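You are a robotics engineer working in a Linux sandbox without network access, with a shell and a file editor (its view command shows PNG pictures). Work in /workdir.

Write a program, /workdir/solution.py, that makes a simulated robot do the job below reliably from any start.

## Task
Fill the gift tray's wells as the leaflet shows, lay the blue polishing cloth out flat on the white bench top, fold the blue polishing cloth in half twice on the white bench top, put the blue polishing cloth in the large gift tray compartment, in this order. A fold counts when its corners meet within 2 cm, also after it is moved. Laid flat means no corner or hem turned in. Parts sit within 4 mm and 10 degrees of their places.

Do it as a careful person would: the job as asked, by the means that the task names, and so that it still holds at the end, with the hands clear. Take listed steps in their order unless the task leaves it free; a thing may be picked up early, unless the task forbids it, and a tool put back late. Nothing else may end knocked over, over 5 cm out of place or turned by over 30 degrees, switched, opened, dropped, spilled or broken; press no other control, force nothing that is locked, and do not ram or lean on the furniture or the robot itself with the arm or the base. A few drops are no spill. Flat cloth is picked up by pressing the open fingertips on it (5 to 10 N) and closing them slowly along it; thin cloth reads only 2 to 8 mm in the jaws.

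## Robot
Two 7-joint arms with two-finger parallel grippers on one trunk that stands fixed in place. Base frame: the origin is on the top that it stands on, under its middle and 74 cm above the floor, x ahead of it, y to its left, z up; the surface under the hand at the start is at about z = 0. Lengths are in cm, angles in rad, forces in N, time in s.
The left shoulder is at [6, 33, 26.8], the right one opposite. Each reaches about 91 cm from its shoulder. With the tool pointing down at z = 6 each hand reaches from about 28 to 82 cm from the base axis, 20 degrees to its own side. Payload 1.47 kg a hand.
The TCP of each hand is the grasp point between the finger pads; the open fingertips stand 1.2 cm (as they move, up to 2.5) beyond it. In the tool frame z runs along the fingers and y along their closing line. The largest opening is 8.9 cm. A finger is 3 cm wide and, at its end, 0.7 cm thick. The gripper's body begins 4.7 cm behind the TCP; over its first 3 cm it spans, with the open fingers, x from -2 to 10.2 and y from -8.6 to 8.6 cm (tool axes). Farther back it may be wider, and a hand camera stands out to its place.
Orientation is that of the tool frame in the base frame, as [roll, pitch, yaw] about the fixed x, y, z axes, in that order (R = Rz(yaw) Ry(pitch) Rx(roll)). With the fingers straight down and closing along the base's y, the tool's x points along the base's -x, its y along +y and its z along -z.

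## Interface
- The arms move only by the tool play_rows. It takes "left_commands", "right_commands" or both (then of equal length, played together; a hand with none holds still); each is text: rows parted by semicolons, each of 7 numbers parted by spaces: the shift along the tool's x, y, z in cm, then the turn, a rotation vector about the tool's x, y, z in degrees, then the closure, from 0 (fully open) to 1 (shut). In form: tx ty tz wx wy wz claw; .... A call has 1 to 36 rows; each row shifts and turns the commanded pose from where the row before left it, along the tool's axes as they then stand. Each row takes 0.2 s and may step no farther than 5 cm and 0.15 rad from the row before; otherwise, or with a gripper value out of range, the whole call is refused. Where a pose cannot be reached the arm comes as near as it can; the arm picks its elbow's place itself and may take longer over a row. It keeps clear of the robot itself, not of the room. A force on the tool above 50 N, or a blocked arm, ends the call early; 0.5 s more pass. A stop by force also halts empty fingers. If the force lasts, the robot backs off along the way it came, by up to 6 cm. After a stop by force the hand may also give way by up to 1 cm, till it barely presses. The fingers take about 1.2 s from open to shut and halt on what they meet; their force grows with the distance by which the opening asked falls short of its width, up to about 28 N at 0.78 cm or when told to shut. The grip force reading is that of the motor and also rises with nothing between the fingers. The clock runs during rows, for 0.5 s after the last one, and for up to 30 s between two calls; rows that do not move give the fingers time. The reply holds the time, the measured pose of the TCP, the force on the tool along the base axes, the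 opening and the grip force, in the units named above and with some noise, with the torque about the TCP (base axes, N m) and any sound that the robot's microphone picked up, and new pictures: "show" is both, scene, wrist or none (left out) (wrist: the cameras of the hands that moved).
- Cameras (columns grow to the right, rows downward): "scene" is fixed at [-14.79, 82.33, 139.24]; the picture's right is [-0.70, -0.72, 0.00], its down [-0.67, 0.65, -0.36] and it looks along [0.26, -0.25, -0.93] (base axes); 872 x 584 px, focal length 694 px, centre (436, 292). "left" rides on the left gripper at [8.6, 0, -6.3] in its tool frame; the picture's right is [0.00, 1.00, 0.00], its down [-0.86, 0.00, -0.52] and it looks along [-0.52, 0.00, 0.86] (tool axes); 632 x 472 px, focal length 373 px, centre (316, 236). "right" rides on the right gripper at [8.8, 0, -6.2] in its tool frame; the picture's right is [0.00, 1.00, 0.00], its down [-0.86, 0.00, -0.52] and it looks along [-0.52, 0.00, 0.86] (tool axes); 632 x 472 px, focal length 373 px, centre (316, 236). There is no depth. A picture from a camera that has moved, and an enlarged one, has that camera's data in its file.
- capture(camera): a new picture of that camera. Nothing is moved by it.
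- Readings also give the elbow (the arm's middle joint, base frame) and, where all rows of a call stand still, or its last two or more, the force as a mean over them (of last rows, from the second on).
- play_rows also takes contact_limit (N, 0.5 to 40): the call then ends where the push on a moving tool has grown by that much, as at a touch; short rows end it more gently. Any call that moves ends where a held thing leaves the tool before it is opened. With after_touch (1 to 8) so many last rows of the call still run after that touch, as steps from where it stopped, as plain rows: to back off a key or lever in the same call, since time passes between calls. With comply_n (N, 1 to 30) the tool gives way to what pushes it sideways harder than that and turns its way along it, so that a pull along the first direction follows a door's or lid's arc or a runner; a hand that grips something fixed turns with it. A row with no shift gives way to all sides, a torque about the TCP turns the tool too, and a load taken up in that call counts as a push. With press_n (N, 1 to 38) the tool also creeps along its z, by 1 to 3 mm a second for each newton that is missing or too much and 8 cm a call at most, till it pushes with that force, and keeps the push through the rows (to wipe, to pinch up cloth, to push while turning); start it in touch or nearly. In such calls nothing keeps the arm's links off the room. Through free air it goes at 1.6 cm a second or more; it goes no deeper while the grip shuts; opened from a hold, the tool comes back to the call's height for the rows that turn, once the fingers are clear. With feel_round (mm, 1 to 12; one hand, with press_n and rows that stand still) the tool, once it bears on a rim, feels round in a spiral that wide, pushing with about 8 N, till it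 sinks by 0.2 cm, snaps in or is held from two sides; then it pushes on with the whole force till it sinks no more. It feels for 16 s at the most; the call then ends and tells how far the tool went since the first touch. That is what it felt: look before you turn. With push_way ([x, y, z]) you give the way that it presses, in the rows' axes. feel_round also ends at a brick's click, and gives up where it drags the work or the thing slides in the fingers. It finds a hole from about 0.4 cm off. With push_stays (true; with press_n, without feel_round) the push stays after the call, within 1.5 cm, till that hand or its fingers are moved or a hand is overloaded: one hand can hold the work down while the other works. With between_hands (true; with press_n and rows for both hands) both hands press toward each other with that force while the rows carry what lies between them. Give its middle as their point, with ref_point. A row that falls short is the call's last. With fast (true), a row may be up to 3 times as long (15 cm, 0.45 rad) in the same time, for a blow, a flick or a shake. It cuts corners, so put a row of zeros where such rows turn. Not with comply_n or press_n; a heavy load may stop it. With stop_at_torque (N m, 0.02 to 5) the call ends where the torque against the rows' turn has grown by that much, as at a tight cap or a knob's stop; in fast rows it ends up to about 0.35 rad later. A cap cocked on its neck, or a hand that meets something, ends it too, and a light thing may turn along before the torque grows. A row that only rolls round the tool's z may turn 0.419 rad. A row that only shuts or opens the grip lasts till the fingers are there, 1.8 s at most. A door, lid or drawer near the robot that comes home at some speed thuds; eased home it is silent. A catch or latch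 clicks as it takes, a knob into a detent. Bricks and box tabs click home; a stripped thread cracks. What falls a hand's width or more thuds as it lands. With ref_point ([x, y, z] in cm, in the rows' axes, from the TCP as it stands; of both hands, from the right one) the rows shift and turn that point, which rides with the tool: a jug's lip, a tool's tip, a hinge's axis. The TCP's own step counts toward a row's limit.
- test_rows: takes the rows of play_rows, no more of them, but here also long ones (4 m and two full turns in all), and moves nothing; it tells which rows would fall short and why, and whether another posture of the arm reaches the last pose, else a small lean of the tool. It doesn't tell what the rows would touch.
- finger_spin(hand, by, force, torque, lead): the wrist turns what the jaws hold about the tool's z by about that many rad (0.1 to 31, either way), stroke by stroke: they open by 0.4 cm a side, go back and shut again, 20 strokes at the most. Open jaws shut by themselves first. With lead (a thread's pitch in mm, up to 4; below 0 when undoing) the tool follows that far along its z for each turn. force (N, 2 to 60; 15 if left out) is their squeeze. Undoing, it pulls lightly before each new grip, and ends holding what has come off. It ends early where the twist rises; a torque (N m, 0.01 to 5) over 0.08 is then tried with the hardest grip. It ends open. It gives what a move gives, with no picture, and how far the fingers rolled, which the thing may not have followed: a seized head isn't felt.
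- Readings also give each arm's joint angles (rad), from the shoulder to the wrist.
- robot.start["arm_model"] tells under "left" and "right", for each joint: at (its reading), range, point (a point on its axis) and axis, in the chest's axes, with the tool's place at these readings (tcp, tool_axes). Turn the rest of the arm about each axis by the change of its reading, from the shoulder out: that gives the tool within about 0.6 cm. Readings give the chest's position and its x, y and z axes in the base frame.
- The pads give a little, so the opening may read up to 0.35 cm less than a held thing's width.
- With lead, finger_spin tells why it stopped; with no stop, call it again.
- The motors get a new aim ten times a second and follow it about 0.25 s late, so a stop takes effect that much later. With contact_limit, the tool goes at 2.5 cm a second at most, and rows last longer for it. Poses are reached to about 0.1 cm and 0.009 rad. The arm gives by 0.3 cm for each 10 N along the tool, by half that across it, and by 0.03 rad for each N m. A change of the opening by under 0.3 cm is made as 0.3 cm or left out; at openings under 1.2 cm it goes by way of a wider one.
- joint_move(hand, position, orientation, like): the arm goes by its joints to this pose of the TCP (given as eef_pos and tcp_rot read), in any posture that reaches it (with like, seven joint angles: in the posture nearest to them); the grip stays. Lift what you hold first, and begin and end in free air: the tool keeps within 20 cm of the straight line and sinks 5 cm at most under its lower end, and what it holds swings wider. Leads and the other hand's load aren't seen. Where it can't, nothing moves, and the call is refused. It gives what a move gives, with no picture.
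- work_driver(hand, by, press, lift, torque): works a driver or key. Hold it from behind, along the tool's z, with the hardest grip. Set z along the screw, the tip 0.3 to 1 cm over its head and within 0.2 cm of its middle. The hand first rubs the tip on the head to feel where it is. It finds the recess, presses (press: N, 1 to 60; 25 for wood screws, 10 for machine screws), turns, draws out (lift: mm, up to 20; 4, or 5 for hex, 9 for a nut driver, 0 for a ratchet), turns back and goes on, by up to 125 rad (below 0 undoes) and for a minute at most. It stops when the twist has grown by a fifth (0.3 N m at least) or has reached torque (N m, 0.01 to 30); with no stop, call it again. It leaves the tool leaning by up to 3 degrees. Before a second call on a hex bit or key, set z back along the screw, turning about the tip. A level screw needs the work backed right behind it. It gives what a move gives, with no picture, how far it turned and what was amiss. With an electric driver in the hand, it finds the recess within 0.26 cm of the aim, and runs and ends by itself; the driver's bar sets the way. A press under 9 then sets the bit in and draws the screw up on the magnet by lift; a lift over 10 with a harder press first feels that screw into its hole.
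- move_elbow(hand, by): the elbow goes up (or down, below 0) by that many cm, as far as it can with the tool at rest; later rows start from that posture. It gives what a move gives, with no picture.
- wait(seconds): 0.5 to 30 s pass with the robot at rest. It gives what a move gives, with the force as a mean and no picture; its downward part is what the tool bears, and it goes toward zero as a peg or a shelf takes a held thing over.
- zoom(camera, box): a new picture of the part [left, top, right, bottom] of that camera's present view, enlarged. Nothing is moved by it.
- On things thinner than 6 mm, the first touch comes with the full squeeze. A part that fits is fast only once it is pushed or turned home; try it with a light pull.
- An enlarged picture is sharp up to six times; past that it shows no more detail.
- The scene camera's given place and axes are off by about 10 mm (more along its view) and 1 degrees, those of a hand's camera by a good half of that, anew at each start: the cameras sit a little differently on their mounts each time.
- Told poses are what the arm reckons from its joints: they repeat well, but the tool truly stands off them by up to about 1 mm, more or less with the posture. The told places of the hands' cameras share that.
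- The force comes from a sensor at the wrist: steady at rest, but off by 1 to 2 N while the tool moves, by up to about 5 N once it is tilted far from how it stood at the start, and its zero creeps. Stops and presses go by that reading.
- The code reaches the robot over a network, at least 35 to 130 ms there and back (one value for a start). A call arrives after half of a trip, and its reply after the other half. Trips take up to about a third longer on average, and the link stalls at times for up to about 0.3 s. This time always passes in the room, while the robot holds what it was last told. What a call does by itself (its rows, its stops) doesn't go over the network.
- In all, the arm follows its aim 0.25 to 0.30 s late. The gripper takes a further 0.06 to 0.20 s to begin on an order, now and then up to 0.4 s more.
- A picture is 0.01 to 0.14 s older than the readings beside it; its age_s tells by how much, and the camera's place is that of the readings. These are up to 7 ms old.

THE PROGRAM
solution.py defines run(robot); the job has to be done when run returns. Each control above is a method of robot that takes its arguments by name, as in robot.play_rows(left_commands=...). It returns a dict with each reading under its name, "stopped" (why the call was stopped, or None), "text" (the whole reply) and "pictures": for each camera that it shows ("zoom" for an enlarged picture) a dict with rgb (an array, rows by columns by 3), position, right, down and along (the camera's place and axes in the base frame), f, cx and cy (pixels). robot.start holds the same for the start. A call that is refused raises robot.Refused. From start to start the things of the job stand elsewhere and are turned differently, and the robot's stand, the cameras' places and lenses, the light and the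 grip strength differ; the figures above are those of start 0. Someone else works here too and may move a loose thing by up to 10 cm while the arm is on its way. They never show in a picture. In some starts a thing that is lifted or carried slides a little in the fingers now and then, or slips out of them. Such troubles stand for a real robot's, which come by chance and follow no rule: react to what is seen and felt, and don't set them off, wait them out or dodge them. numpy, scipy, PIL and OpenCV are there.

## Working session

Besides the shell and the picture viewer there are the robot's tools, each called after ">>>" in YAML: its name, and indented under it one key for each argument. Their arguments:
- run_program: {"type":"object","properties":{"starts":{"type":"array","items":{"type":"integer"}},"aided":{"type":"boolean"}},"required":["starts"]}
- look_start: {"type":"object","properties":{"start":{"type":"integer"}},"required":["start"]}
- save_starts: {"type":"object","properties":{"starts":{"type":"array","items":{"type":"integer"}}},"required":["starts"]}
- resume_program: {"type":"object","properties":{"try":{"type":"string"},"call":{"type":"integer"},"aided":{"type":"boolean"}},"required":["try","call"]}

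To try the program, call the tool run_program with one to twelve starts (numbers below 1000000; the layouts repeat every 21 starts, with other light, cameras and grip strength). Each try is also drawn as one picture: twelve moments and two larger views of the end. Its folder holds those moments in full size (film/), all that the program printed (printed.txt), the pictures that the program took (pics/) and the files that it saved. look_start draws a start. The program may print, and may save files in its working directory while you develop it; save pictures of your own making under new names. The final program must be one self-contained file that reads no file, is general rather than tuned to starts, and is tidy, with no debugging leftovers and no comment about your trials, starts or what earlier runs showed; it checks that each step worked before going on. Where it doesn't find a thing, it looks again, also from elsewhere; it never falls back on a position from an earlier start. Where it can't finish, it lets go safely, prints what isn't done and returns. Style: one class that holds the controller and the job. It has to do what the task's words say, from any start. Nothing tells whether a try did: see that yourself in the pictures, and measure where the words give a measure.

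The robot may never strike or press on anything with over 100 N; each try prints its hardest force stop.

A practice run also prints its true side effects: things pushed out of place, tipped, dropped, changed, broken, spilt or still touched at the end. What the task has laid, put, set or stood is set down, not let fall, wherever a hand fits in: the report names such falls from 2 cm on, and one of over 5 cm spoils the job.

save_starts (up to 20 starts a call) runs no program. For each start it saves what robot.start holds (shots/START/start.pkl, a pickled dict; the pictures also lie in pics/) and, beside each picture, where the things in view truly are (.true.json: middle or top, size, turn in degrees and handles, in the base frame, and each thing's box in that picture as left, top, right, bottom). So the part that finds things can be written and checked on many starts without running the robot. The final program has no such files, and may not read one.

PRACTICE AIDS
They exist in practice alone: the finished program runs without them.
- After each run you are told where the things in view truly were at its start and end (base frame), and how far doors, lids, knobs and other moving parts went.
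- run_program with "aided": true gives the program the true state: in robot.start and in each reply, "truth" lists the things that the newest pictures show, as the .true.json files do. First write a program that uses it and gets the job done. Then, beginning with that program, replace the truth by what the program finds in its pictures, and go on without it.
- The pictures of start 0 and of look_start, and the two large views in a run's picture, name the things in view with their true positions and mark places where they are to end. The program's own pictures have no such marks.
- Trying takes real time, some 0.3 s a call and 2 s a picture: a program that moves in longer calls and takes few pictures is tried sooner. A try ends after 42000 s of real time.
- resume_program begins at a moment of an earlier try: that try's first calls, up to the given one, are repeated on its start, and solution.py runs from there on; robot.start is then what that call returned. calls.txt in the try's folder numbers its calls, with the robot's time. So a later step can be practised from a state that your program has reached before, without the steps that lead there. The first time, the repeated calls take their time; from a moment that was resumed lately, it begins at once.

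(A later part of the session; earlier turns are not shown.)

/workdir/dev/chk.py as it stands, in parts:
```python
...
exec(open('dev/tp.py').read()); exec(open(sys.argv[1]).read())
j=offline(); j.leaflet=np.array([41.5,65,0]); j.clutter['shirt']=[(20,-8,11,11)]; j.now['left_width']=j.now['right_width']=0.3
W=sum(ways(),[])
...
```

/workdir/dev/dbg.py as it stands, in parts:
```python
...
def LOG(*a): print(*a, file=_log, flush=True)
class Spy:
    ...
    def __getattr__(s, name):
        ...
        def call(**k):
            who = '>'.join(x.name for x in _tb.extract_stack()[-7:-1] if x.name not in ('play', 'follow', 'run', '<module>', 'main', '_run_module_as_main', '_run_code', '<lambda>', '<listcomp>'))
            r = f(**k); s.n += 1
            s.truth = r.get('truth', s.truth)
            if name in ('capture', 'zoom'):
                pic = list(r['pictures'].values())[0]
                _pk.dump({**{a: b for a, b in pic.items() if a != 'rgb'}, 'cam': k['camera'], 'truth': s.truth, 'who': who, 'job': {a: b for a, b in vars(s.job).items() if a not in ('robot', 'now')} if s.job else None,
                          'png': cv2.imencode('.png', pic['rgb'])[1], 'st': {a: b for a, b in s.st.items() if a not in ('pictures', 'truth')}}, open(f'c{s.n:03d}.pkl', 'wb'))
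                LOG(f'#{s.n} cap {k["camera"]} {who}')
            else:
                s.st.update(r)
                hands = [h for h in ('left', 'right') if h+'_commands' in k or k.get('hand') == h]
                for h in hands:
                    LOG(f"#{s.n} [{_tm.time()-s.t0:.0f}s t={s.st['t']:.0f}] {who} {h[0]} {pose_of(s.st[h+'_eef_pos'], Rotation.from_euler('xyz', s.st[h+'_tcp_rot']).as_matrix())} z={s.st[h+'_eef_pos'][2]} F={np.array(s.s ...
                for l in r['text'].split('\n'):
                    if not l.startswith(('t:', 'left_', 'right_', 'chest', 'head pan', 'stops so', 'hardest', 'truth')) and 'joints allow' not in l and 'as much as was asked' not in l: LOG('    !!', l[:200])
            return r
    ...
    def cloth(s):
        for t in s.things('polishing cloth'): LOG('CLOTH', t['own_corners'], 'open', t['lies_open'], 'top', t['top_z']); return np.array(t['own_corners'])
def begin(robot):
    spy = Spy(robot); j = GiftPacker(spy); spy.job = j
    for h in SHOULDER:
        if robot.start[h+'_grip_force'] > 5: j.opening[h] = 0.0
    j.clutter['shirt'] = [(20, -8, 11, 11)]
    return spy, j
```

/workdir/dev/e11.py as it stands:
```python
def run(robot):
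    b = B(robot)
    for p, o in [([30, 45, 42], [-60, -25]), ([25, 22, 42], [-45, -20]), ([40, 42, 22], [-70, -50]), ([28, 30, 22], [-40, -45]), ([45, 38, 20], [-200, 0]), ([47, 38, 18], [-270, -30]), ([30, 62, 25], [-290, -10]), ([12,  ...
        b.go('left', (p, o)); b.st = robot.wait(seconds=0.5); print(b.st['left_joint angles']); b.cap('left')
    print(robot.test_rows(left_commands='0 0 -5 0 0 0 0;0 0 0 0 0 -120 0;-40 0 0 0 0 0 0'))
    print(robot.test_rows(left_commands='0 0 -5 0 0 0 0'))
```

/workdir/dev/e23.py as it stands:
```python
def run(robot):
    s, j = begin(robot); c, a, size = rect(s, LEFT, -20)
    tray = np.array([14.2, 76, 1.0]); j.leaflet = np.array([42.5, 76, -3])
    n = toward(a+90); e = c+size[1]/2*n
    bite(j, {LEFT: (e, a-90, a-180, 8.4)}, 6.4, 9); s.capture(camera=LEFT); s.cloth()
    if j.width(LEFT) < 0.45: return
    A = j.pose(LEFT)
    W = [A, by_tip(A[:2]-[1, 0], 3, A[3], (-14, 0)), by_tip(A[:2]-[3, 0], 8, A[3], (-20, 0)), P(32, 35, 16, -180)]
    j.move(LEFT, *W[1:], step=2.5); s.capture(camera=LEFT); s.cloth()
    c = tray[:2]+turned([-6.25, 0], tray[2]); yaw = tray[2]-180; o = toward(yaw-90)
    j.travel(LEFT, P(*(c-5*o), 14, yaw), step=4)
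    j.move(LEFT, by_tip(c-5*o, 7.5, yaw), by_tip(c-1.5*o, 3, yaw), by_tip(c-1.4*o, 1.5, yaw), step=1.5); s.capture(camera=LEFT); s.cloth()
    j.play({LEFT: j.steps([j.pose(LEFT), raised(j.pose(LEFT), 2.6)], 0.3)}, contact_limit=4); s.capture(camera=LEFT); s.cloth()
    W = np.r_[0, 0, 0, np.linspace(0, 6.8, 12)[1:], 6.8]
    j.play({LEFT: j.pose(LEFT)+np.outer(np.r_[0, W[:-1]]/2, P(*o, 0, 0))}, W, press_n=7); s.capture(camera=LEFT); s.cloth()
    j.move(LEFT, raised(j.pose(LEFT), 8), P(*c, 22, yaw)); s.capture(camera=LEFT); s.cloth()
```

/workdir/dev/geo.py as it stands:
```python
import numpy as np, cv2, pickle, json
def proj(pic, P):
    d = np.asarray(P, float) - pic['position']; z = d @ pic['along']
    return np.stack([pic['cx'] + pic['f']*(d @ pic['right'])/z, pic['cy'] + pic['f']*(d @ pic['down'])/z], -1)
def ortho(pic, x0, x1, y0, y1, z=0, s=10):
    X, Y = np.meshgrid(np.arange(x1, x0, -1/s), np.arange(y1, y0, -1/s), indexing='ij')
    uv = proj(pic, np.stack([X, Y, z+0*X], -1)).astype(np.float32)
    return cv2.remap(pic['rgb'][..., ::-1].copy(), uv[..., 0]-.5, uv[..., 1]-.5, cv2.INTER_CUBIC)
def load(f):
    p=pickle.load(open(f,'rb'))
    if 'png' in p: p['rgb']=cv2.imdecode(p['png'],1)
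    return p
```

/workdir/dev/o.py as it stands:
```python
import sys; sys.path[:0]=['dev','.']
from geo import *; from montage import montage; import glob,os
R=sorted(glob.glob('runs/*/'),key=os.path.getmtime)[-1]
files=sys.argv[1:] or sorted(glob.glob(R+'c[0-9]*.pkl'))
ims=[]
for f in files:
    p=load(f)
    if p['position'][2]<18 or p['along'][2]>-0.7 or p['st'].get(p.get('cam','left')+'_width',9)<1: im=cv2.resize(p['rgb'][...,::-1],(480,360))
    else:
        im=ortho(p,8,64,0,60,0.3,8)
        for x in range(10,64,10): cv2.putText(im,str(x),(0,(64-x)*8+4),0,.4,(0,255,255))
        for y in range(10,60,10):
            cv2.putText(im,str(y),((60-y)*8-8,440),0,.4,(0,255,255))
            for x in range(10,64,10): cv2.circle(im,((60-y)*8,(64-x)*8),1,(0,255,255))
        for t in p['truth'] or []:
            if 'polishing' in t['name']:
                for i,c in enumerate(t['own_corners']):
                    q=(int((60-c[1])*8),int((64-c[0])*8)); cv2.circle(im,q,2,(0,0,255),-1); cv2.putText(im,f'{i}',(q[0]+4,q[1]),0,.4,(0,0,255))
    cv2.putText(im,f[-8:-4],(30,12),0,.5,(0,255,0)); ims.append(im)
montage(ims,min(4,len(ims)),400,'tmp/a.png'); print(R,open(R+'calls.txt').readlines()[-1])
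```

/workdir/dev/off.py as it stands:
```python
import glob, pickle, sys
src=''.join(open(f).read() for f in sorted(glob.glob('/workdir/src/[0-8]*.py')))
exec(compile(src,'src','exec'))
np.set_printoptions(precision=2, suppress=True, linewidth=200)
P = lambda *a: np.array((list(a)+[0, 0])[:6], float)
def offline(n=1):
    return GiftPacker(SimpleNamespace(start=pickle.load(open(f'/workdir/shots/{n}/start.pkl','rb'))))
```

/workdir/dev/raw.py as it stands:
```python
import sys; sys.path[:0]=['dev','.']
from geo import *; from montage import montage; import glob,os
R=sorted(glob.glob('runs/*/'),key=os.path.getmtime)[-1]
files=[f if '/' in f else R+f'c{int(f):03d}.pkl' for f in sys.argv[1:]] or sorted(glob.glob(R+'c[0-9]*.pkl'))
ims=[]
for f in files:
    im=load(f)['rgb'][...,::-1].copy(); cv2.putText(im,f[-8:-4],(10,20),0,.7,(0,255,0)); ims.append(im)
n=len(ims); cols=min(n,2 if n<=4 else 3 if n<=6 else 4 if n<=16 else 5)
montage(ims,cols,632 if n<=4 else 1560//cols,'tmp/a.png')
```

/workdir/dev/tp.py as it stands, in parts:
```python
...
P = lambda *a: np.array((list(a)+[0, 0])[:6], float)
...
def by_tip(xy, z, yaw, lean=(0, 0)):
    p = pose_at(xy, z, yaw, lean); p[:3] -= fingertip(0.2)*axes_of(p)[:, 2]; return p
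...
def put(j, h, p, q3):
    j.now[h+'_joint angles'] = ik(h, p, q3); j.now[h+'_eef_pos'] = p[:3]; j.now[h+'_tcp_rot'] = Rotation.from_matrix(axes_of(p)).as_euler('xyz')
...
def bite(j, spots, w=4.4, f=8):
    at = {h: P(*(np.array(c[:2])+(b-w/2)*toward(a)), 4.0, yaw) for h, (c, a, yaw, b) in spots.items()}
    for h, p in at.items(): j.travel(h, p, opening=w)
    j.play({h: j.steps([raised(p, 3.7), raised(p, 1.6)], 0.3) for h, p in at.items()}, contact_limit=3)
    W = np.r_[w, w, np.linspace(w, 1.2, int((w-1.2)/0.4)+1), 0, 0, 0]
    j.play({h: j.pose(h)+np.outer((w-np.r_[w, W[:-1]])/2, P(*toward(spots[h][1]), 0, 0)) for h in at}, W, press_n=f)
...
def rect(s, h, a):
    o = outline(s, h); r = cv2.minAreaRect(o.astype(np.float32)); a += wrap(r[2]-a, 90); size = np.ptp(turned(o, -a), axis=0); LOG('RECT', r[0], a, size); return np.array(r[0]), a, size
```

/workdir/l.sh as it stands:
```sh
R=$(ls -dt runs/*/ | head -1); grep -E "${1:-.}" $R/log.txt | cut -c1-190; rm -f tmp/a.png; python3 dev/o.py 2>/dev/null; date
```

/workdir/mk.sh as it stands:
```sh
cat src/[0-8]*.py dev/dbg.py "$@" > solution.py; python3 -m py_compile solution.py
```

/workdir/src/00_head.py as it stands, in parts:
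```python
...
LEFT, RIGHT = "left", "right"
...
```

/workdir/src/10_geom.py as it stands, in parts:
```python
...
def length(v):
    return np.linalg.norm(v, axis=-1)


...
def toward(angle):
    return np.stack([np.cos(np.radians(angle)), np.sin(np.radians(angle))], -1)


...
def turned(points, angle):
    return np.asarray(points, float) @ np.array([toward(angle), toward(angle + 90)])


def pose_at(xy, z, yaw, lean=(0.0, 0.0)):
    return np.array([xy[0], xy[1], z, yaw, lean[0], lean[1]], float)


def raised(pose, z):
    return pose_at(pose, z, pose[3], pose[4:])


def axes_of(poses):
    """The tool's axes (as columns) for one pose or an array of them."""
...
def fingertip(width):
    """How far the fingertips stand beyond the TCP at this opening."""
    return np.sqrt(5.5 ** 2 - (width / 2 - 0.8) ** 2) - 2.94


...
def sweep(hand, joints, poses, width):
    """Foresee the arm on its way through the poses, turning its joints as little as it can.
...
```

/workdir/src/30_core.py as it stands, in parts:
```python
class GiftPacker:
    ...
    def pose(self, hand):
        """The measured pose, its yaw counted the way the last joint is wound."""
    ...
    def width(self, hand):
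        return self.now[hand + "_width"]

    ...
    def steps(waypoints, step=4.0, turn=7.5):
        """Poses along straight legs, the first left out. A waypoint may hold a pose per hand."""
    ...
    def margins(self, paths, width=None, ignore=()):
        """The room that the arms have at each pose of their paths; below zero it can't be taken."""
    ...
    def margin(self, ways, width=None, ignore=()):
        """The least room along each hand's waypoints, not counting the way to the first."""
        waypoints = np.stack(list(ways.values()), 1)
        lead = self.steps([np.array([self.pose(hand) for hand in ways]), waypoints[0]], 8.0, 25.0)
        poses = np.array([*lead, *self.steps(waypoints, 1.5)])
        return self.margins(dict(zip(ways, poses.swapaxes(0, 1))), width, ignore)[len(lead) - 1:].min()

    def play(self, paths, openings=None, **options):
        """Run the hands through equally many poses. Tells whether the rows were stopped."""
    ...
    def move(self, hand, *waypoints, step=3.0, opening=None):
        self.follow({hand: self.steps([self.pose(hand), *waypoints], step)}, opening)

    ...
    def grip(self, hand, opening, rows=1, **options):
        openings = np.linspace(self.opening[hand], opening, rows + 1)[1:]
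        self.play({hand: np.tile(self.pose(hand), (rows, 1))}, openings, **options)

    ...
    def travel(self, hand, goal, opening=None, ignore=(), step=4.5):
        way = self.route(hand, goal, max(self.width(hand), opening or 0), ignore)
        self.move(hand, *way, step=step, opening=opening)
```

View /workdir/tmp/a.png

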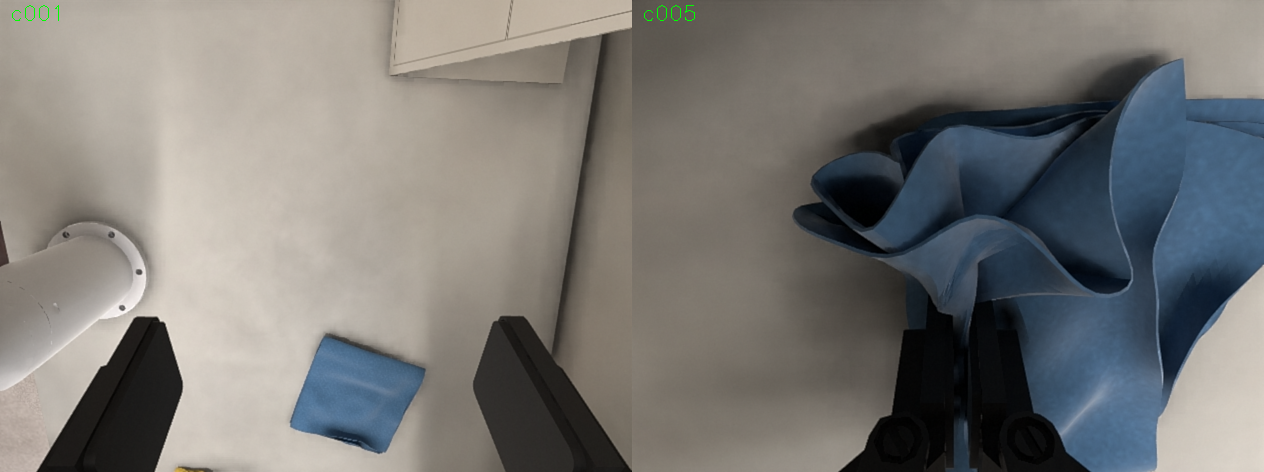

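```bash
cd /workdir && cat >> dev/tp.py <<'EOF'
def jaw_pose(inner, z, out, yaw, w, drop, most=8.0):
    t = min(most, np.degrees(drop/(w+0.7))); p = P(*inner, z, yaw, *(t*toward(out)))
    p[:3] += w/2*np.r_[np.cos(np.radians(t))*toward(out), -np.sin(np.radians(t))]-fingertip(w)*axes_of(p)[:, 2]
    return p
def scoop(j, spots, w, drop, f=6):
    J = lambda h, ww, z=0: jaw_pose(np.array(spots[h][0][:2])+spots[h][3]*toward(spots[h][1]), drop+z, spots[h][1]+180, spots[h][2], ww, drop)
    for h in spots: j.travel(h, J(h, w, 1.8), opening=w)
    j.play({h: j.steps([J(h, w, 1.5), J(h, w, -0.4)], 0.25) for h in spots}, contact_limit=3)
    W = np.r_[w, w, np.linspace(w, 1.2, int((w-1.2)/0.4)+1), 0, 0, 0]
    j.play({h: np.array([J(h, v, j.pose(h)[2]-J(h, w)[2]) for v in np.r_[w, w, W[:-2]]]) for h in spots}, W, press_n=f)
EOF
python3 - <<'EOF'
s=open('/workdir/dev/e23.py').read()
s=s[:s.index("    bite(")]+'''    scoop(j, {LEFT: (e, a-90, a-180, 4.5)}, 6.0, 0.42); s.capture(camera=LEFT); s.cloth()
    if j.width(LEFT) < 0.2: return
    A = j.pose(LEFT)
    W = [A, by_tip(A[:2]-[1, 0], 3, A[3], (-14, 0)), by_tip(A[:2]-[3, 0], 9, A[3], (-24, 0)), P(31, 19, 17, A[3])]
    j.move(LEFT, *W[1:], step=2.5); s.capture(camera=LEFT); s.cloth()
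'''
open('/workdir/dev/e24.py','w').write(s)
EOF
sh mk.sh dev/tp.py dev/e24.py
```

```text
(no output)
```

>>> resume_program:
  try: "034_start1"
  call: 310
  aided: true

```text
start 1: the program ran to its end; ended at 598 s after 7 calls; force stops 0; side effects: polishing cloth is still touched; picture: runs/039_start1/film.png
truly, at the start (base frame, cm): gift tray middle [14.2, 76.0, 1.1], turned -89.0 degrees; napkin ring middle [31.1, 48.4, 1.4], turned -72.0 degrees; thimble middle [28.2, 27.5, 1.4], turned -91.0 degrees; napkin ring middle [27.9, 58.0, 1.4], turned -84.0 degrees; pill pot middle [35.2, 41.5, 1.6], turned -100.0 degrees; polish phial middle [37.7, 49.7, 2.6], turned -80.0 degrees; brooch mount middle [17.9, 93.6, 1.3], turned -98.0 degrees; blue polishing cloth middle [19.5, 44.7, 1.6], its own corners [[13.6, 49.4, 0.1], [9.6, 43.4, 1.0], [29.2, 41.0, 0.1], [22.7, 53.4, 0.1]], 26% lying open; white bench top top [29.6, 19.2, 0.0], turned -90.0 degrees; large gift tray compartment top [8.0, 75.9, 0.4], turned -89.0 degrees; yellow t-shirt middle [19.9, -7.1, 3.2], its own corners (two of the hem, then the upper outer ends) [[12.0, -7.5, 0.1], [19.2, -6.7, 0.1], [24.8, -16.9, 0.1], [14.4, 0.6, 0.1]], the middle of its top edge [28.3, -9.3, 0.5], 20% lying open
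truly, at the end (base frame, cm): gift tray middle [14.2, 76.0, 1.1], turned -89.0 degrees; napkin ring middle [20.7, 82.4, 1.9], turned -41.0 degrees; thimble middle [20.6, 76.6, 2.4], turned -59.0 degrees; napkin ring middle [20.9, 69.7, 1.9], turned -52.0 degrees; pill pot middle [26.9, 82.5, 2.1], turned -69.0 degrees; polish phial middle [26.9, 76.1, 3.1], turned -49.0 degrees; brooch mount middle [27.1, 69.8, 1.8], turned 91.0 degrees; blue polishing cloth middle [30.9, 18.3, 6.7], its own corners [[36.7, 14.2, 3.3], [37.9, 17.3, 0.1], [36.2, 15.4, 0.4], [35.4, 15.0, 0.3]], 9% lying open; yellow t-shirt middle [19.9, -7.1, 3.2], its own corners (two of the hem, then the upper outer ends) [[12.0, -7.5, 0.1], [19.2, -6.7, 0.1], [24.8, -16.9, 0.1], [14.4, 0.6, 0.1]], the middle of its top edge [28.3, -9.3, 0.5], 20% lying open; folded yellow t-shirt middle [16.7, -49.5, 3.1], turned -89.0 degrees; folded yellow t-shirt middle [16.6, -50.3, 1.0], turned -91.0 degrees
```

```bash
cd /workdir && sh l.sh; python3 dev/raw.py
```

```text
#1 cap left rect>outline
RECT (39.416473388671875, 15.203254699707031) -20.43872833251953 [14.6 14.5]
#2 [5s t=589] scoop>travel>move l [ 41.5  20.8   4.  159.6   1.4   3.3] z=3.98 F=[ 0.2 -0.1  0.6] w=6.04 g=0.0 q3,7=-0.7,-0.3
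#3 [12s t=591] scoop l [ 41.4  20.7   2.4 159.6   1.3   3.3] z=2.38 F=[ 0.1 -0.2  0.6] w=6.04 g=0.0 q3,7=-0.7,-0.4
#4 [39s t=595] scoop l [ 40.6  18.1   2.6 159.4   2.9   7.6] z=2.62 F=[0.8 1.3 3.7] w=0.2 g=28.1 q3,7=-0.6,-0.4
#5 cap left 
CLOTH [[43.6, 5.1, 0.7], [41.9, 2.3, 0.1], [41.3, 2.8, 0.7], [41.1, 2.8, 0.8]] open 0.26 top 2.6
#6 [59s t=598] move l [ 30.9  18.9  16.9 159.6  -0.3  -0.3] z=16.89 F=[0.1 0.2 0. ] w=0.2 g=27.8 q3,7=-0.6,0.5
#7 cap left 
CLOTH [[36.8, 14.3, 3.4], [37.9, 17.3, 0.1], [36.2, 15.4, 0.4], [35.4, 15.0, 0.3]] open 0.09 top 15.8
runs/039_start1/ 317 598.2 s capture

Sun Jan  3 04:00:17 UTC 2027
```

View /workdir/tmp/a.png

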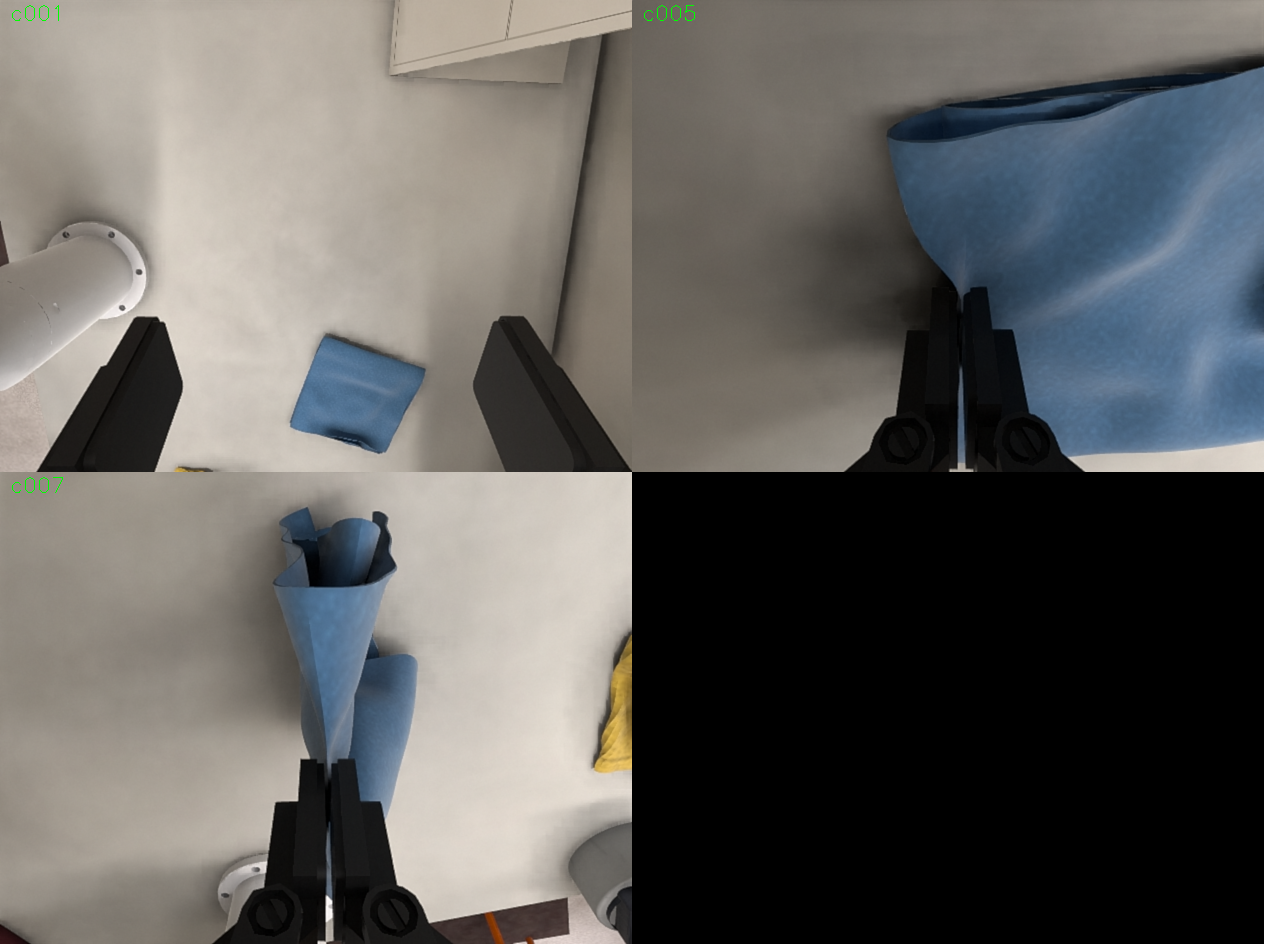

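```bash
cd /workdir && sed -i 's/4.5)}, 6.0, 0.42)/5.5)}, 7.0, 0.16, 20)/' dev/e24.py && sh mk.sh dev/tp.py dev/e24.py
```

```text
(no output)
```

>>> resume_program:
  try: "034_start1"
  call: 310
  aided: true

```text
start 1: the program ran to its end; ended at 600 s after 7 calls; force stops 0; side effects: polishing cloth is still touched; picture: runs/040_start1/film.png
truly, at the start (base frame, cm): gift tray middle [14.2, 76.0, 1.1], turned -89.0 degrees; napkin ring middle [31.1, 48.4, 1.4], turned -72.0 degrees; thimble middle [28.2, 27.5, 1.4], turned -91.0 degrees; napkin ring middle [27.9, 58.0, 1.4], turned -84.0 degrees; pill pot middle [35.2, 41.5, 1.6], turned -100.0 degrees; polish phial middle [37.7, 49.7, 2.6], turned -80.0 degrees; brooch mount middle [17.9, 93.6, 1.3], turned -98.0 degrees; blue polishing cloth middle [19.5, 44.7, 1.6], its own corners [[13.6, 49.4, 0.1], [9.6, 43.4, 1.0], [29.2, 41.0, 0.1], [22.7, 53.4, 0.1]], 26% lying open; white bench top top [29.6, 19.2, 0.0], turned -90.0 degrees; large gift tray compartment top [8.0, 75.9, 0.4], turned -89.0 degrees; yellow t-shirt middle [19.9, -7.1, 3.2], its own corners (two of the hem, then the upper outer ends) [[12.0, -7.5, 0.1], [19.2, -6.7, 0.1], [24.8, -16.9, 0.1], [14.4, 0.6, 0.1]], the middle of its top edge [28.3, -9.3, 0.5], 20% lying open
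truly, at the end (base frame, cm): gift tray middle [14.2, 76.0, 1.1], turned -89.0 degrees; napkin ring middle [20.7, 82.4, 1.9], turned -41.0 degrees; thimble middle [20.6, 76.6, 2.4], turned -59.0 degrees; napkin ring middle [20.9, 69.7, 1.9], turned -52.0 degrees; pill pot middle [26.9, 82.5, 2.1], turned -69.0 degrees; polish phial middle [26.9, 76.1, 3.1], turned -49.0 degrees; brooch mount middle [27.1, 69.8, 1.8], turned 91.0 degrees; blue polishing cloth middle [30.0, 19.1, 9.0], its own corners [[35.8, 16.6, 3.2], [36.2, 19.1, 0.1], [34.5, 17.4, 0.9], [33.7, 16.1, 2.2]], 9% lying open; yellow t-shirt middle [19.9, -7.1, 3.2], its own corners (two of the hem, then the upper outer ends) [[12.0, -7.5, 0.1], [19.2, -6.7, 0.1], [24.8, -16.9, 0.1], [14.4, 0.6, 0.1]], the middle of its top edge [28.3, -9.3, 0.5], 20% lying open; folded yellow t-shirt middle [16.7, -49.5, 3.1], turned -89.0 degrees; folded yellow t-shirt middle [16.6, -50.3, 1.0], turned -91.0 degrees
```

```bash
cd /workdir && sh l.sh; python3 dev/raw.py
```

```text
#1 cap left rect>outline
RECT (39.416473388671875, 15.203254699707031) -20.43872833251953 [14.6 14.5]
#2 [6s t=589] scoop>travel>move l [ 41.3  20.2   3.5 159.7   0.5   1.1] z=3.55 F=[ 0.6 -0.2  0.2] w=7.03 g=0.0 q3,7=-0.4,-0.1
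#3 [15s t=591] scoop l [ 41.2  20.2   2.1 159.2   0.4   1.1] z=2.08 F=[-0.2  0.2  1.1] w=7.03 g=0.3 q3,7=-0.4,-0.2
#4 [60s t=598] scoop l [ 40.8  17.2   2.7 159.8   1.7   7.7] z=2.67 F=[ 2.8  4.6 20.4] w=0.36 g=6.0 q3,7=-0.3,-0.3
#5 cap left 
CLOTH [[42.0, 5.5, 0.6], [42.5, 4.8, 0.1], [41.8, 5.1, 0.6], [41.5, 5.1, 0.6]] open 0.2 top 2.9
#6 [82s t=600] move l [ 30.5  18.9  16.2 159.6   0.7  -0.4] z=16.22 F=[0.9 0.2 0.1] w=0.32 g=4.0 q3,7=-0.5,0.4
#7 cap left 
CLOTH [[35.8, 16.7, 3.2], [36.2, 19.1, 0.1], [34.5, 17.3, 0.9], [33.7, 16.0, 2.2]] open 0.09 top 16.5
runs/040_start1/ 317 600.3 s capture

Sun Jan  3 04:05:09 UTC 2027
```

View /workdir/tmp/a.png

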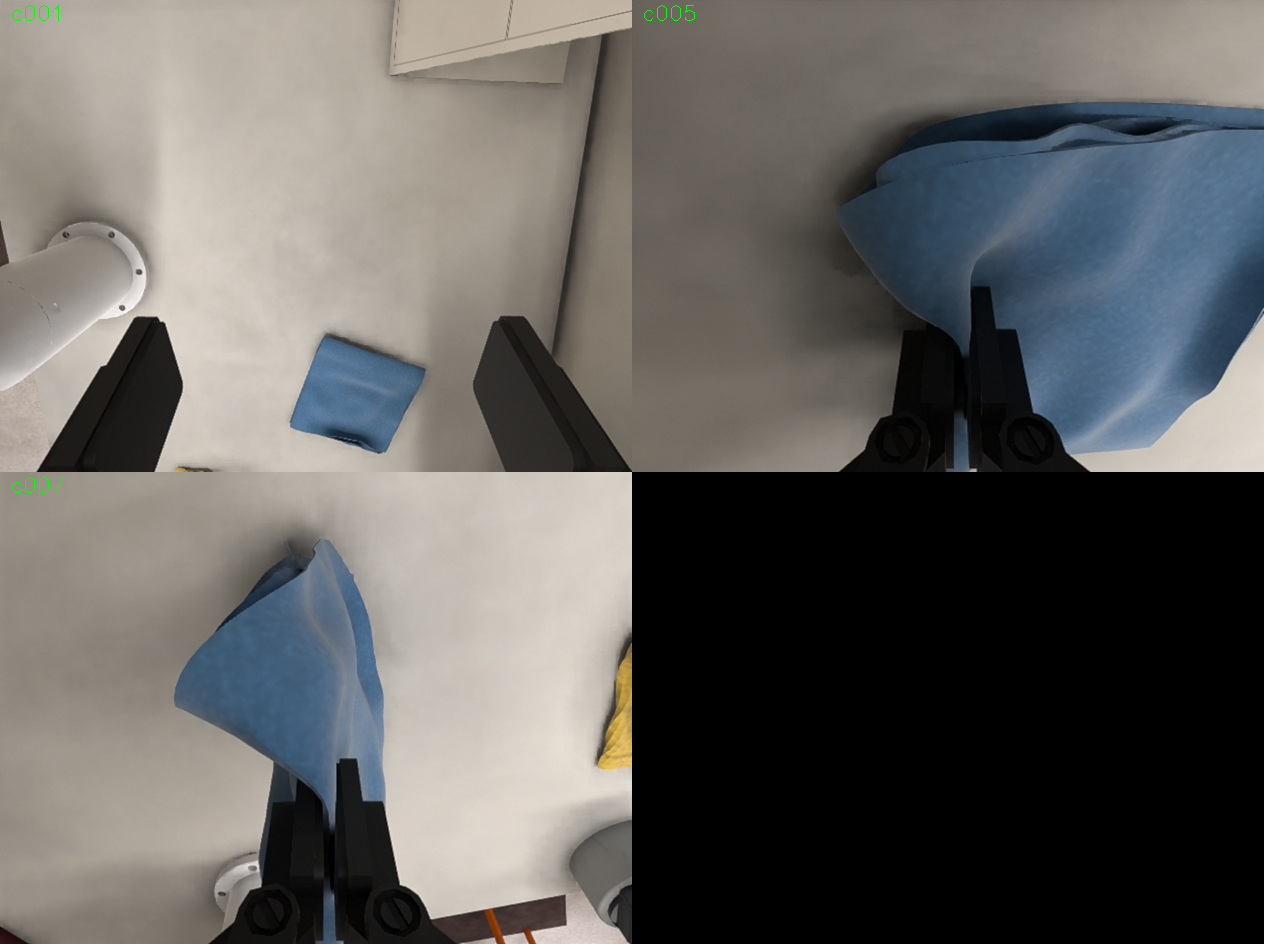

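```bash
cd /workdir && sed -i "s/ w={s.st\[h+'_width'\]}/ M={np.array(s.st[h+'_moment'])*100} w={s.st[h+'_width']}/" dev/dbg.py && cat > dev/e24.py <<'EOF'
def run(robot):
    s, j = begin(robot); c, a, size = rect(s, LEFT, -20)
    tray = np.array([14.2, 76, 1.0]); j.leaflet = np.array([42.5, 76, -3])
    n = toward(a+90); e = c-size[1]/2*n
    scoop(j, {LEFT: (e, a+90, a-180, 5.0)}, 6.2, 0.2, 20); s.capture(camera=LEFT); s.cloth()
    A = j.pose(LEFT)
    j.move(LEFT, by_tip(A[:2]+2*n, 3, A[3], (-12, 0)), step=1.8); s.capture(camera=LEFT); C = s.cloth()
    if C[1, 2] < 0.3 and length(C[1]-C[2]) > 3: return
    W = [A, by_tip(A[:2]+5*n-[2, 0], 10, A[3], (-18, 0)), by_tip(A[:2]+8*n-[8, 0], 14, A[3], (0, 0))]
    j.move(LEFT, *W[1:], step=2.5); s.capture(camera=LEFT); s.cloth()
    c = j.pose(LEFT)[:2]-7.5*n; o = -n; yaw = A[3]
    j.move(LEFT, by_tip(c-7.5*o, 10, yaw), by_tip(c-3*o, 7.5, yaw), by_tip(c+1*o, 4, yaw), by_tip(c+2.5*o, 0.7, yaw), step=1.5); s.capture(camera=LEFT); s.cloth()
    k = np.linspace(0, 1, 7)
    j.play({LEFT: j.pose(LEFT)+np.outer(k, P(*(3.5*o), 0.6, 0))}, np.minimum(k*6, 5)); s.capture(camera=LEFT); s.cloth()
    j.move(LEFT, raised(j.pose(LEFT), 8), P(*c, 14, yaw)); s.capture(camera=LEFT); s.cloth()
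EOF
python3 - <<'EOF'
s=open('/workdir/dev/tp.py').read()
s=s.replace("""contact_limit=3)
    W = np.r_[w, w, np.linspace(w, 1.2, int((w-1.2)/0.4)+1), 0, 0, 0]
    j.play({h: np.array([J(""","""contact_limit=3)
    j.play({h: np.array([j.pose(h)]*3) for h in spots}, press_n=f)
    W = np.r_[w, w, np.linspace(w, 1.2, int((w-1.2)/0.4)+1), 0, 0, 0]
    j.play({h: np.array([J(""")
open('/workdir/dev/tp.py','w').write(s)
EOF
sh mk.sh dev/tp.py dev/e24.py
```

```text
(no output)
```

>>> resume_program:
  try: "034_start1"
  call: 310
  aided: true

```text
start 1: the program ran to its end; ended at 611 s after 16 calls; force stops 0; side effects: none; picture: runs/041_start1/film.png
truly, at the start (base frame, cm): gift tray middle [14.2, 76.0, 1.1], turned -89.0 degrees; napkin ring middle [31.1, 48.4, 1.4], turned -72.0 degrees; thimble middle [28.2, 27.5, 1.4], turned -91.0 degrees; napkin ring middle [27.9, 58.0, 1.4], turned -84.0 degrees; pill pot middle [35.2, 41.5, 1.6], turned -100.0 degrees; polish phial middle [37.7, 49.7, 2.6], turned -80.0 degrees; brooch mount middle [17.9, 93.6, 1.3], turned -98.0 degrees; blue polishing cloth middle [19.5, 44.7, 1.6], its own corners [[13.6, 49.4, 0.1], [9.6, 43.4, 1.0], [29.2, 41.0, 0.1], [22.7, 53.4, 0.1]], 26% lying open; white bench top top [29.6, 19.2, 0.0], turned -90.0 degrees; large gift tray compartment top [8.0, 75.9, 0.4], turned -89.0 degrees; yellow t-shirt middle [19.9, -7.1, 3.2], its own corners (two of the hem, then the upper outer ends) [[12.0, -7.5, 0.1], [19.2, -6.7, 0.1], [24.8, -16.9, 0.1], [14.4, 0.6, 0.1]], the middle of its top edge [28.3, -9.3, 0.5], 20% lying open
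truly, at the end (base frame, cm): gift tray middle [14.2, 76.0, 1.1], turned -89.0 degrees; pill pot middle [26.9, 82.5, 2.1], turned -69.0 degrees; polish phial middle [26.9, 76.1, 3.1], turned -49.0 degrees; brooch mount middle [27.1, 69.8, 1.8], turned 91.0 degrees; blue polishing cloth middle [35.1, 15.0, 1.0], its own corners [[33.7, 3.1, 0.2], [41.4, 9.8, 0.1], [41.8, 9.3, 0.2], [38.0, 9.3, 0.1]], 27% lying open; white bench top top [29.6, 19.2, 0.0], turned -90.0 degrees; yellow t-shirt middle [19.9, -7.1, 3.2], its own corners (two of the hem, then the upper outer ends) [[12.0, -7.5, 0.1], [19.2, -6.7, 0.1], [24.8, -16.9, 0.1], [14.4, 0.6, 0.1]], the middle of its top edge [28.3, -9.3, 0.5], 20% lying open; folded yellow t-shirt middle [16.7, -49.5, 3.1], turned -89.0 degrees; folded yellow t-shirt middle [16.6, -50.3, 1.0], turned -91.0 degrees
```

```bash
cd /workdir && sh l.sh; python3 dev/raw.py
```

```text
#1 cap left rect>outline
RECT (39.416473388671875, 15.203254699707031) -20.43872833251953 [14.6 14.5]
#2 [7s t=590] scoop>travel>move l [ 37.4  10.2   3.7 159.3  -0.4  -1.8] z=3.72 F=[0.1 0.2 0.1] M=[-5.  1. -2.] w=6.24 g=0.0 q3,7=-0.3,0.3
#3 [16s t=592] scoop l [ 37.6  10.1   2.3 159.9  -0.5  -1.4] z=2.27 F=[-0.1 -0.2  1. ] M=[ 4.  1. -2.] w=6.24 g=0.3 q3,7=-0.4,0.2
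#4 [27s t=594] scoop l [ 37.7  10.    2.1 159.7  -0.7  -1.3] z=2.12 F=[-4.5  2.3 19.9] M=[14. 19. -7.] w=6.48 g=6.9 q3,7=-0.4,0.2
#5 [68s t=600] scoop l [ 38.7  12.1   2.7 159.5  -3.3  -6.6] z=2.68 F=[-3.  -6.3 19.2] M=[-17.   5.  -2.] w=1.03 g=24.7 q3,7=-0.5,0.4
#6 cap left 
CLOTH [[43.4, 7.7, 3.9], [41.8, 6.6, 0.1], [40.7, 7.4, 0.1], [41.7, 7.2, 2.2]] open 0.2 top 3.9
#7 [77s t=600] move l [ 38.5  14.7   4.5 159.5 -11.4  -0.9] z=4.52 F=[-0.4  0.1 -0.2] M=[-3. -6. -4.] w=1.0 g=24.3 q3,7=-0.6,0.5
#8 cap left 
CLOTH [[43.3, 10.4, 6.0], [42.2, 9.6, 0.3], [41.5, 9.9, 1.6], [42.2, 9.6, 3.9]] open 0.2 top 6.1
#9 [90s t=603] move l [ 33.6  19.5  16.5 159.5   0.1  -0. ] z=16.54 F=[ 0.2 -0.3  0. ] M=[ 3.  2. -4.] w=1.0 g=24.5 q3,7=-0.6,0.4
#10 cap left 
CLOTH [[38.3, 15.9, 18.7], [41.2, 9.7, 0.1], [41.4, 9.5, 0.2], [37.7, 9.9, 1.3]] open 0.18 top 18.7
#11 [112s t=607] move l [ 30.1  10.1   3.2 159.5   0.1  -0.1] z=3.22 F=[0.3 0.2 0.3] M=[-5.  4. -3.] w=0.2 g=27.7 q3,7=-0.6,0.4
#12 cap left 
CLOTH [[34.5, 8.5, 6.9], [41.4, 9.8, 0.1], [41.8, 9.3, 0.3], [38.0, 9.3, 0.1]] open 0.23 top 6.9
#13 [123s t=609]  l [ 28.9   6.9   3.8 159.5   0.1  -0.1] z=3.77 F=[0.6 0.3 0.2] M=[-5.  9. -3.] w=4.99 g=0.0 q3,7=-0.6,0.5
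#14 cap left 
CLOTH [[33.7, 3.1, 0.2], [41.4, 9.8, 0.1], [41.8, 9.3, 0.2], [38.0, 9.3, 0.1]] open 0.27 top 3.5
#15 [128s t=611] move l [ 30.9  12.6  14.1 159.6  -0.2   0.3] z=14.05 F=[ 0.8  0.2 -0.3] M=[-5. 10. -2.] w=4.99 g=0.1 q3,7=-0.6,0.6
#16 cap left 
CLOTH [[33.7, 3.1, 0.2], [41.4, 9.8, 0.1], [41.8, 9.3, 0.2], [38.0, 9.3, 0.1]] open 0.27 top 3.5
runs/041_start1/ 326 610.7 s capture

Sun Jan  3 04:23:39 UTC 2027
```

View /workdir/tmp/a.png

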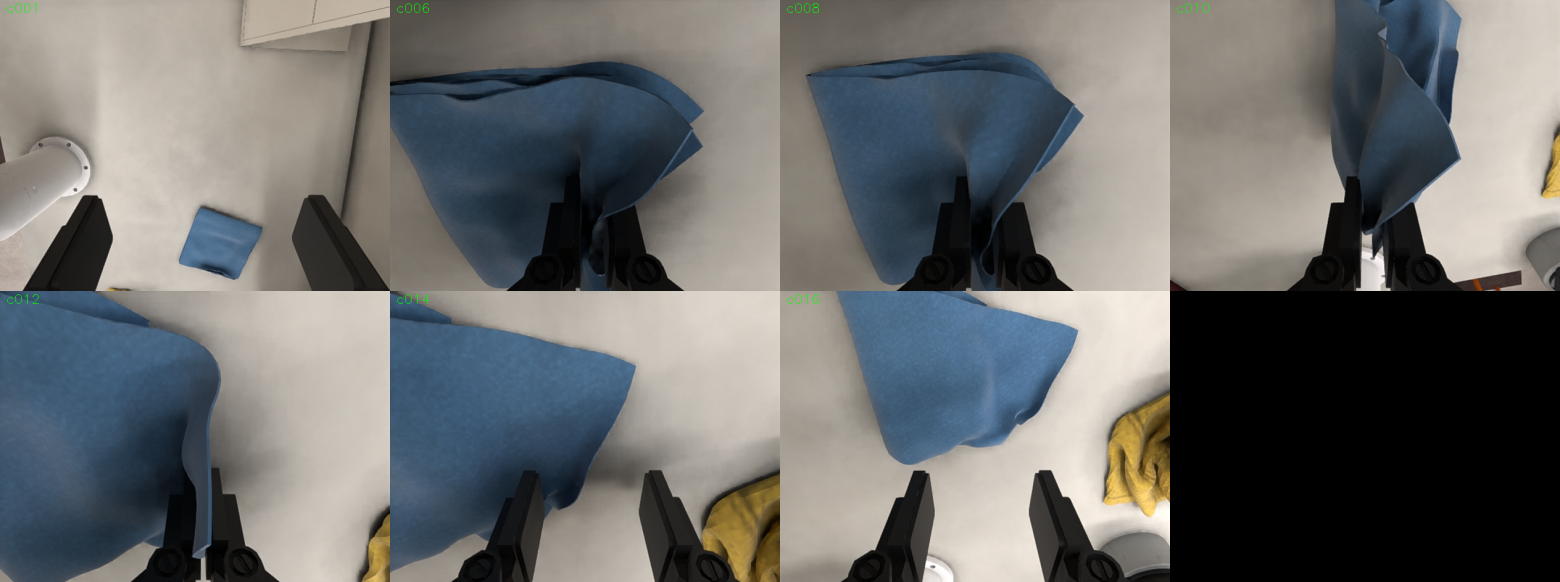

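```bash
cd /workdir && cat >> dev/tp.py <<'EOF'
def tipw(xy, z, yaw, lean, w):
    p = pose_at(xy, z, yaw, lean); A = axes_of(p); p[:3] -= fingertip(w)*A[:, 2]; p[2] += 1.5*abs(A[2, 0]); return p
def slide(j, W, w, f=4):
    j.travel(LEFT, W[0]+P(0, 0, 2.5, 0), opening=w)
    j.play({LEFT: j.steps([W[0]+P(0, 0, 2, 0), W[0]-P(0, 0, 0.5, 0)], 0.25)}, contact_limit=3)
    dz = j.pose(LEFT)[2]-W[0][2]; m = j.margin({LEFT: np.array(W)}); LOG('margin', m, 'dz', dz)
    if m < -0.7: raise RuntimeError('margin')
    j.play({LEFT: j.steps([W[0], W[0], W[0], *W], 2.0, 5)+P(0, 0, dz, 0)}, press_n=f)
    j.move(LEFT, j.pose(LEFT)+P(0, 0, 3, 0))
def test(j, h, W):
    poses = np.vstack([j.pose(h), j.steps([j.pose(h), *W], 8, 25)]); axes = axes_of(poses)
    t = np.c_[np.einsum("nij,ni->nj", axes[:-1], np.diff(poses[:, :3], axis=0)), Rotation.from_matrix(axes[:-1].transpose(0, 2, 1) @ axes[1:]).as_rotvec(degrees=True), np.zeros(len(poses)-1)]
    j.robot.test_rows(**{h+'_commands': ';'.join(' '.join(f'{v:.3f}' for v in r) for r in t)})
EOF
cat > tmp/t.py <<'EOF'
exec(open('dev/off.py').read()); j=offline(1); exec(open('dev/tp.py').read())
j.leaflet=np.array([41.5,65,0]); j.tray=np.array([14,67,12.])
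put(j,RIGHT,P(30,-30,24,-150),0)
def show(W,w):
    put(j,LEFT,W[0],0); j.now['left_width']=w; S=j.steps(W,3); print(j.margins({LEFT:S}))
    for k in range(1,len(S)+1,3): print(S[k-1], sweep(LEFT,j.now['left_joint angles'],S[:k],w).joints)
show([tipw((27,51),0.3,-78,25*toward(102),5),tipw((-1,47.5),0.3,-78,25*toward(102),5)],5)
for yaw in (-90,90):
  show([P(-10,58,16,yaw,0,0),by_tip((-12,47),6,yaw,(-70,0)),by_tip((-5,47),0.3,yaw,(-75,0)),by_tip((-3,47),8,yaw,(-50,0)),by_tip((-5,52),15,yaw,(-25,0)),P(0,62,20,yaw)],4)
EOF
python3 tmp/t.py
```

```text
[0.5  0.54 0.54 0.54 0.54 0.54 0.52 0.53 0.53 1.51]
[ 24.    51.6    3.01 -78.    -5.2   24.45] [-0.97 -0.02 -0.03  2.73  0.43  0.8   0.42]
[ 15.6   50.55   3.01 -78.    -5.2   24.45] [-1.11 -0.15 -0.16  2.87  0.26  0.82  0.31]
[  7.2   49.5    3.01 -78.    -5.2   24.45] [-1.31 -0.24 -0.3   2.95  0.01  0.86  0.18]
[ -1.2   48.45   3.01 -78.    -5.2   24.45] [-1.52 -0.23 -0.46  2.92 -0.22  0.88  0.02]
[ 9.27  8.56  9.88  9.96 10.5  11.73 12.69 12.97 13.43 10.91 10.49  9.89  8.65  7.25  7.08  7.49  7.71  7.66  8.15  8.31  7.85  8.42  8.62  8.54  9.07  9.44 10.27]
[-10.44  56.9   15.09 -90.    -7.     0.  ] [-2.14 -0.48 -0.1   2.71  0.07  0.97 -0.69]
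[-11.75  53.6   12.34 -90.   -28.     0.  ] [-2.15 -0.21 -0.36  2.57  0.24  1.17 -1.05]
[-13.05  50.3    9.6  -90.   -49.     0.  ] [-2.22  0.19 -0.49  2.35  0.4   1.46 -1.39]
[-14.36  47.     6.86 -90.   -70.     0.  ] [-2.39  0.62 -0.47  2.08  0.44  1.78 -1.62]
[ -9.16  47.     2.43 -90.   -73.75   0.  ] [-2.37  0.7  -0.41  2.19  0.5   1.67 -1.67]
[ -6.18  47.     5.28 -90.   -62.5    0.  ] [-2.23  0.37 -0.49  2.46  0.48  1.48 -1.57]
[ -5.21  48.25  11.53 -90.   -43.75   0.  ] [-2.12 -0.25 -0.52  2.69  0.27  1.33 -1.16]
[ -6.06  52.    17.28 -90.   -25.     0.  ] [-2.11 -0.58 -0.3   2.7   0.16  1.3  -0.83]
[ -2.43  58.    18.91 -90.   -10.     0.  ] [-2.01 -0.64 -0.01  2.71  0.17  1.15 -0.52]
[ 9.27  8.56  9.88  9.96 10.5  11.73 12.69 12.97 13.43 10.91 10.49  9.89  8.65  7.25  7.08  7.49  7.71  7.32  7.48  7.78  7.85  8.42  8.44  8.54  8.43  5.27  2.04]
[-10.44  56.9   15.09  90.    -7.     0.  ] [-2.14 -0.48 -0.1   2.71  0.07  0.97  2.45]
[-11.75  53.6   12.34  90.   -28.     0.  ] [-2.15 -0.21 -0.36  2.57  0.24  1.17  2.09]
[-13.05  50.3    9.6   90.   -49.     0.  ] [-2.22  0.19 -0.49  2.35  0.4   1.46  1.75]
[-14.36  47.     6.86  90.   -70.     0.  ] [-2.39  0.62 -0.47  2.08  0.44  1.78  1.52]
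[ -9.16  47.     2.43  90.   -73.75   0.  ] [-2.37  0.7  -0.41  2.19  0.5   1.67  1.48]
[ -6.18  47.     5.28  90.   -62.5    0.  ] [-2.23  0.37 -0.49  2.46  0.48  1.48  1.58]
[ -5.21  48.25  11.53  90.   -43.75   0.  ] [-2.12 -0.25 -0.52  2.69  0.27  1.33  1.98]
[ -6.06  52.    17.28  90.   -25.     0.  ] [-2.11 -0.58 -0.3   2.7   0.16  1.3   2.32]
[ -2.43  58.    18.91  90.   -10.     0.  ] [-2.01 -0.64 -0.01  2.71  0.17  1.15  2.62]
```

```bash
cd /workdir && cat > dev/e25.py <<'EOF'
def run(robot):
    s, j = begin(robot); c, a, size = rect(s, LEFT, -20)
    tray = j.tray = np.array([14.2, 76, 1.0]); j.leaflet = np.array([42.5, 76, -3])
    T = lambda x, y, yaw, l=0, w=5: tipw((x, y), 0.3, yaw, (0, l), w)
    slide(j, [T(*c, a-90), T(35, 35, -150), T(26, 47.5, -180)], 5)
    j.travel(LEFT, P(26, 48, 20, -90, 0, 10), opening=8.9); c, a, size = rect(s, LEFT, 0); s.cloth()
    slide(j, [T(*c, a-90, 25), T(-8+size[0]/2, 47.5, -90, 25)], 5)
    j.travel(LEFT, P(-3, 50, 20, -90, 0, 20), opening=8.9); c, a, size = rect(s, LEFT, 0); s.cloth(); s.capture(camera='scene')
    G = lambda x, z, l: by_tip((x, c[1]), z, -90, (-l, 0))
    W = [G(-12, 8, 60), G(-12, 1.5, 78), G(-5.0, 0.2, 78)]
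    test(j, LEFT, W)
    j.move(LEFT, *W[:2], opening=5); s.capture(camera=LEFT); j.play({LEFT: j.steps([j.pose(LEFT), W[2]], 1)}, contact_limit=4); s.capture(camera=LEFT)
    j.grip(LEFT, 0); s.capture(camera=LEFT); s.cloth()
    j.move(LEFT, G(-3.5, 6, 55), by_tip((-1, 51), 14, -90, (-20, 10)), P(0, 62, 21, -90), step=2.5); s.capture(camera=LEFT); s.cloth()
    c = tray[:2]+turned([-6.25, 0], tray[2]); yaw = tray[2]-90; o = toward(tray[2]+180)
    j.move(LEFT, P(*(c-6*o), 20, yaw), by_tip(c-7*o, 12, yaw), step=3); s.capture(camera=LEFT); s.cloth()
    j.move(LEFT, by_tip(c-2.5*o, 9, yaw, 15*o), by_tip(c+1.5*o, 5, yaw, 32*o), by_tip(c+3.6*o, 1.6, yaw, 45*o), step=1.5); s.capture(camera=LEFT); s.cloth()
    p = j.pose(LEFT); A = axes_of(p); p1 = p+P(*(0.9*A[:, 1]), 0); p2 = p1+P(*(3.5*o), 1.5, 0)
    j.play({LEFT: np.array([p, (p+p1)/2, p1, p1, *j.steps([p1, p2, p2+P(*o, 4, 0)], 1)])}, 1.8); s.capture(camera=LEFT); s.cloth()
    j.move(LEFT, P(*c, 22, yaw), opening=8.9); s.capture(camera=LEFT); s.cloth()
EOF
sh mk.sh dev/tp.py dev/e25.py
```

```text
(no output)
```

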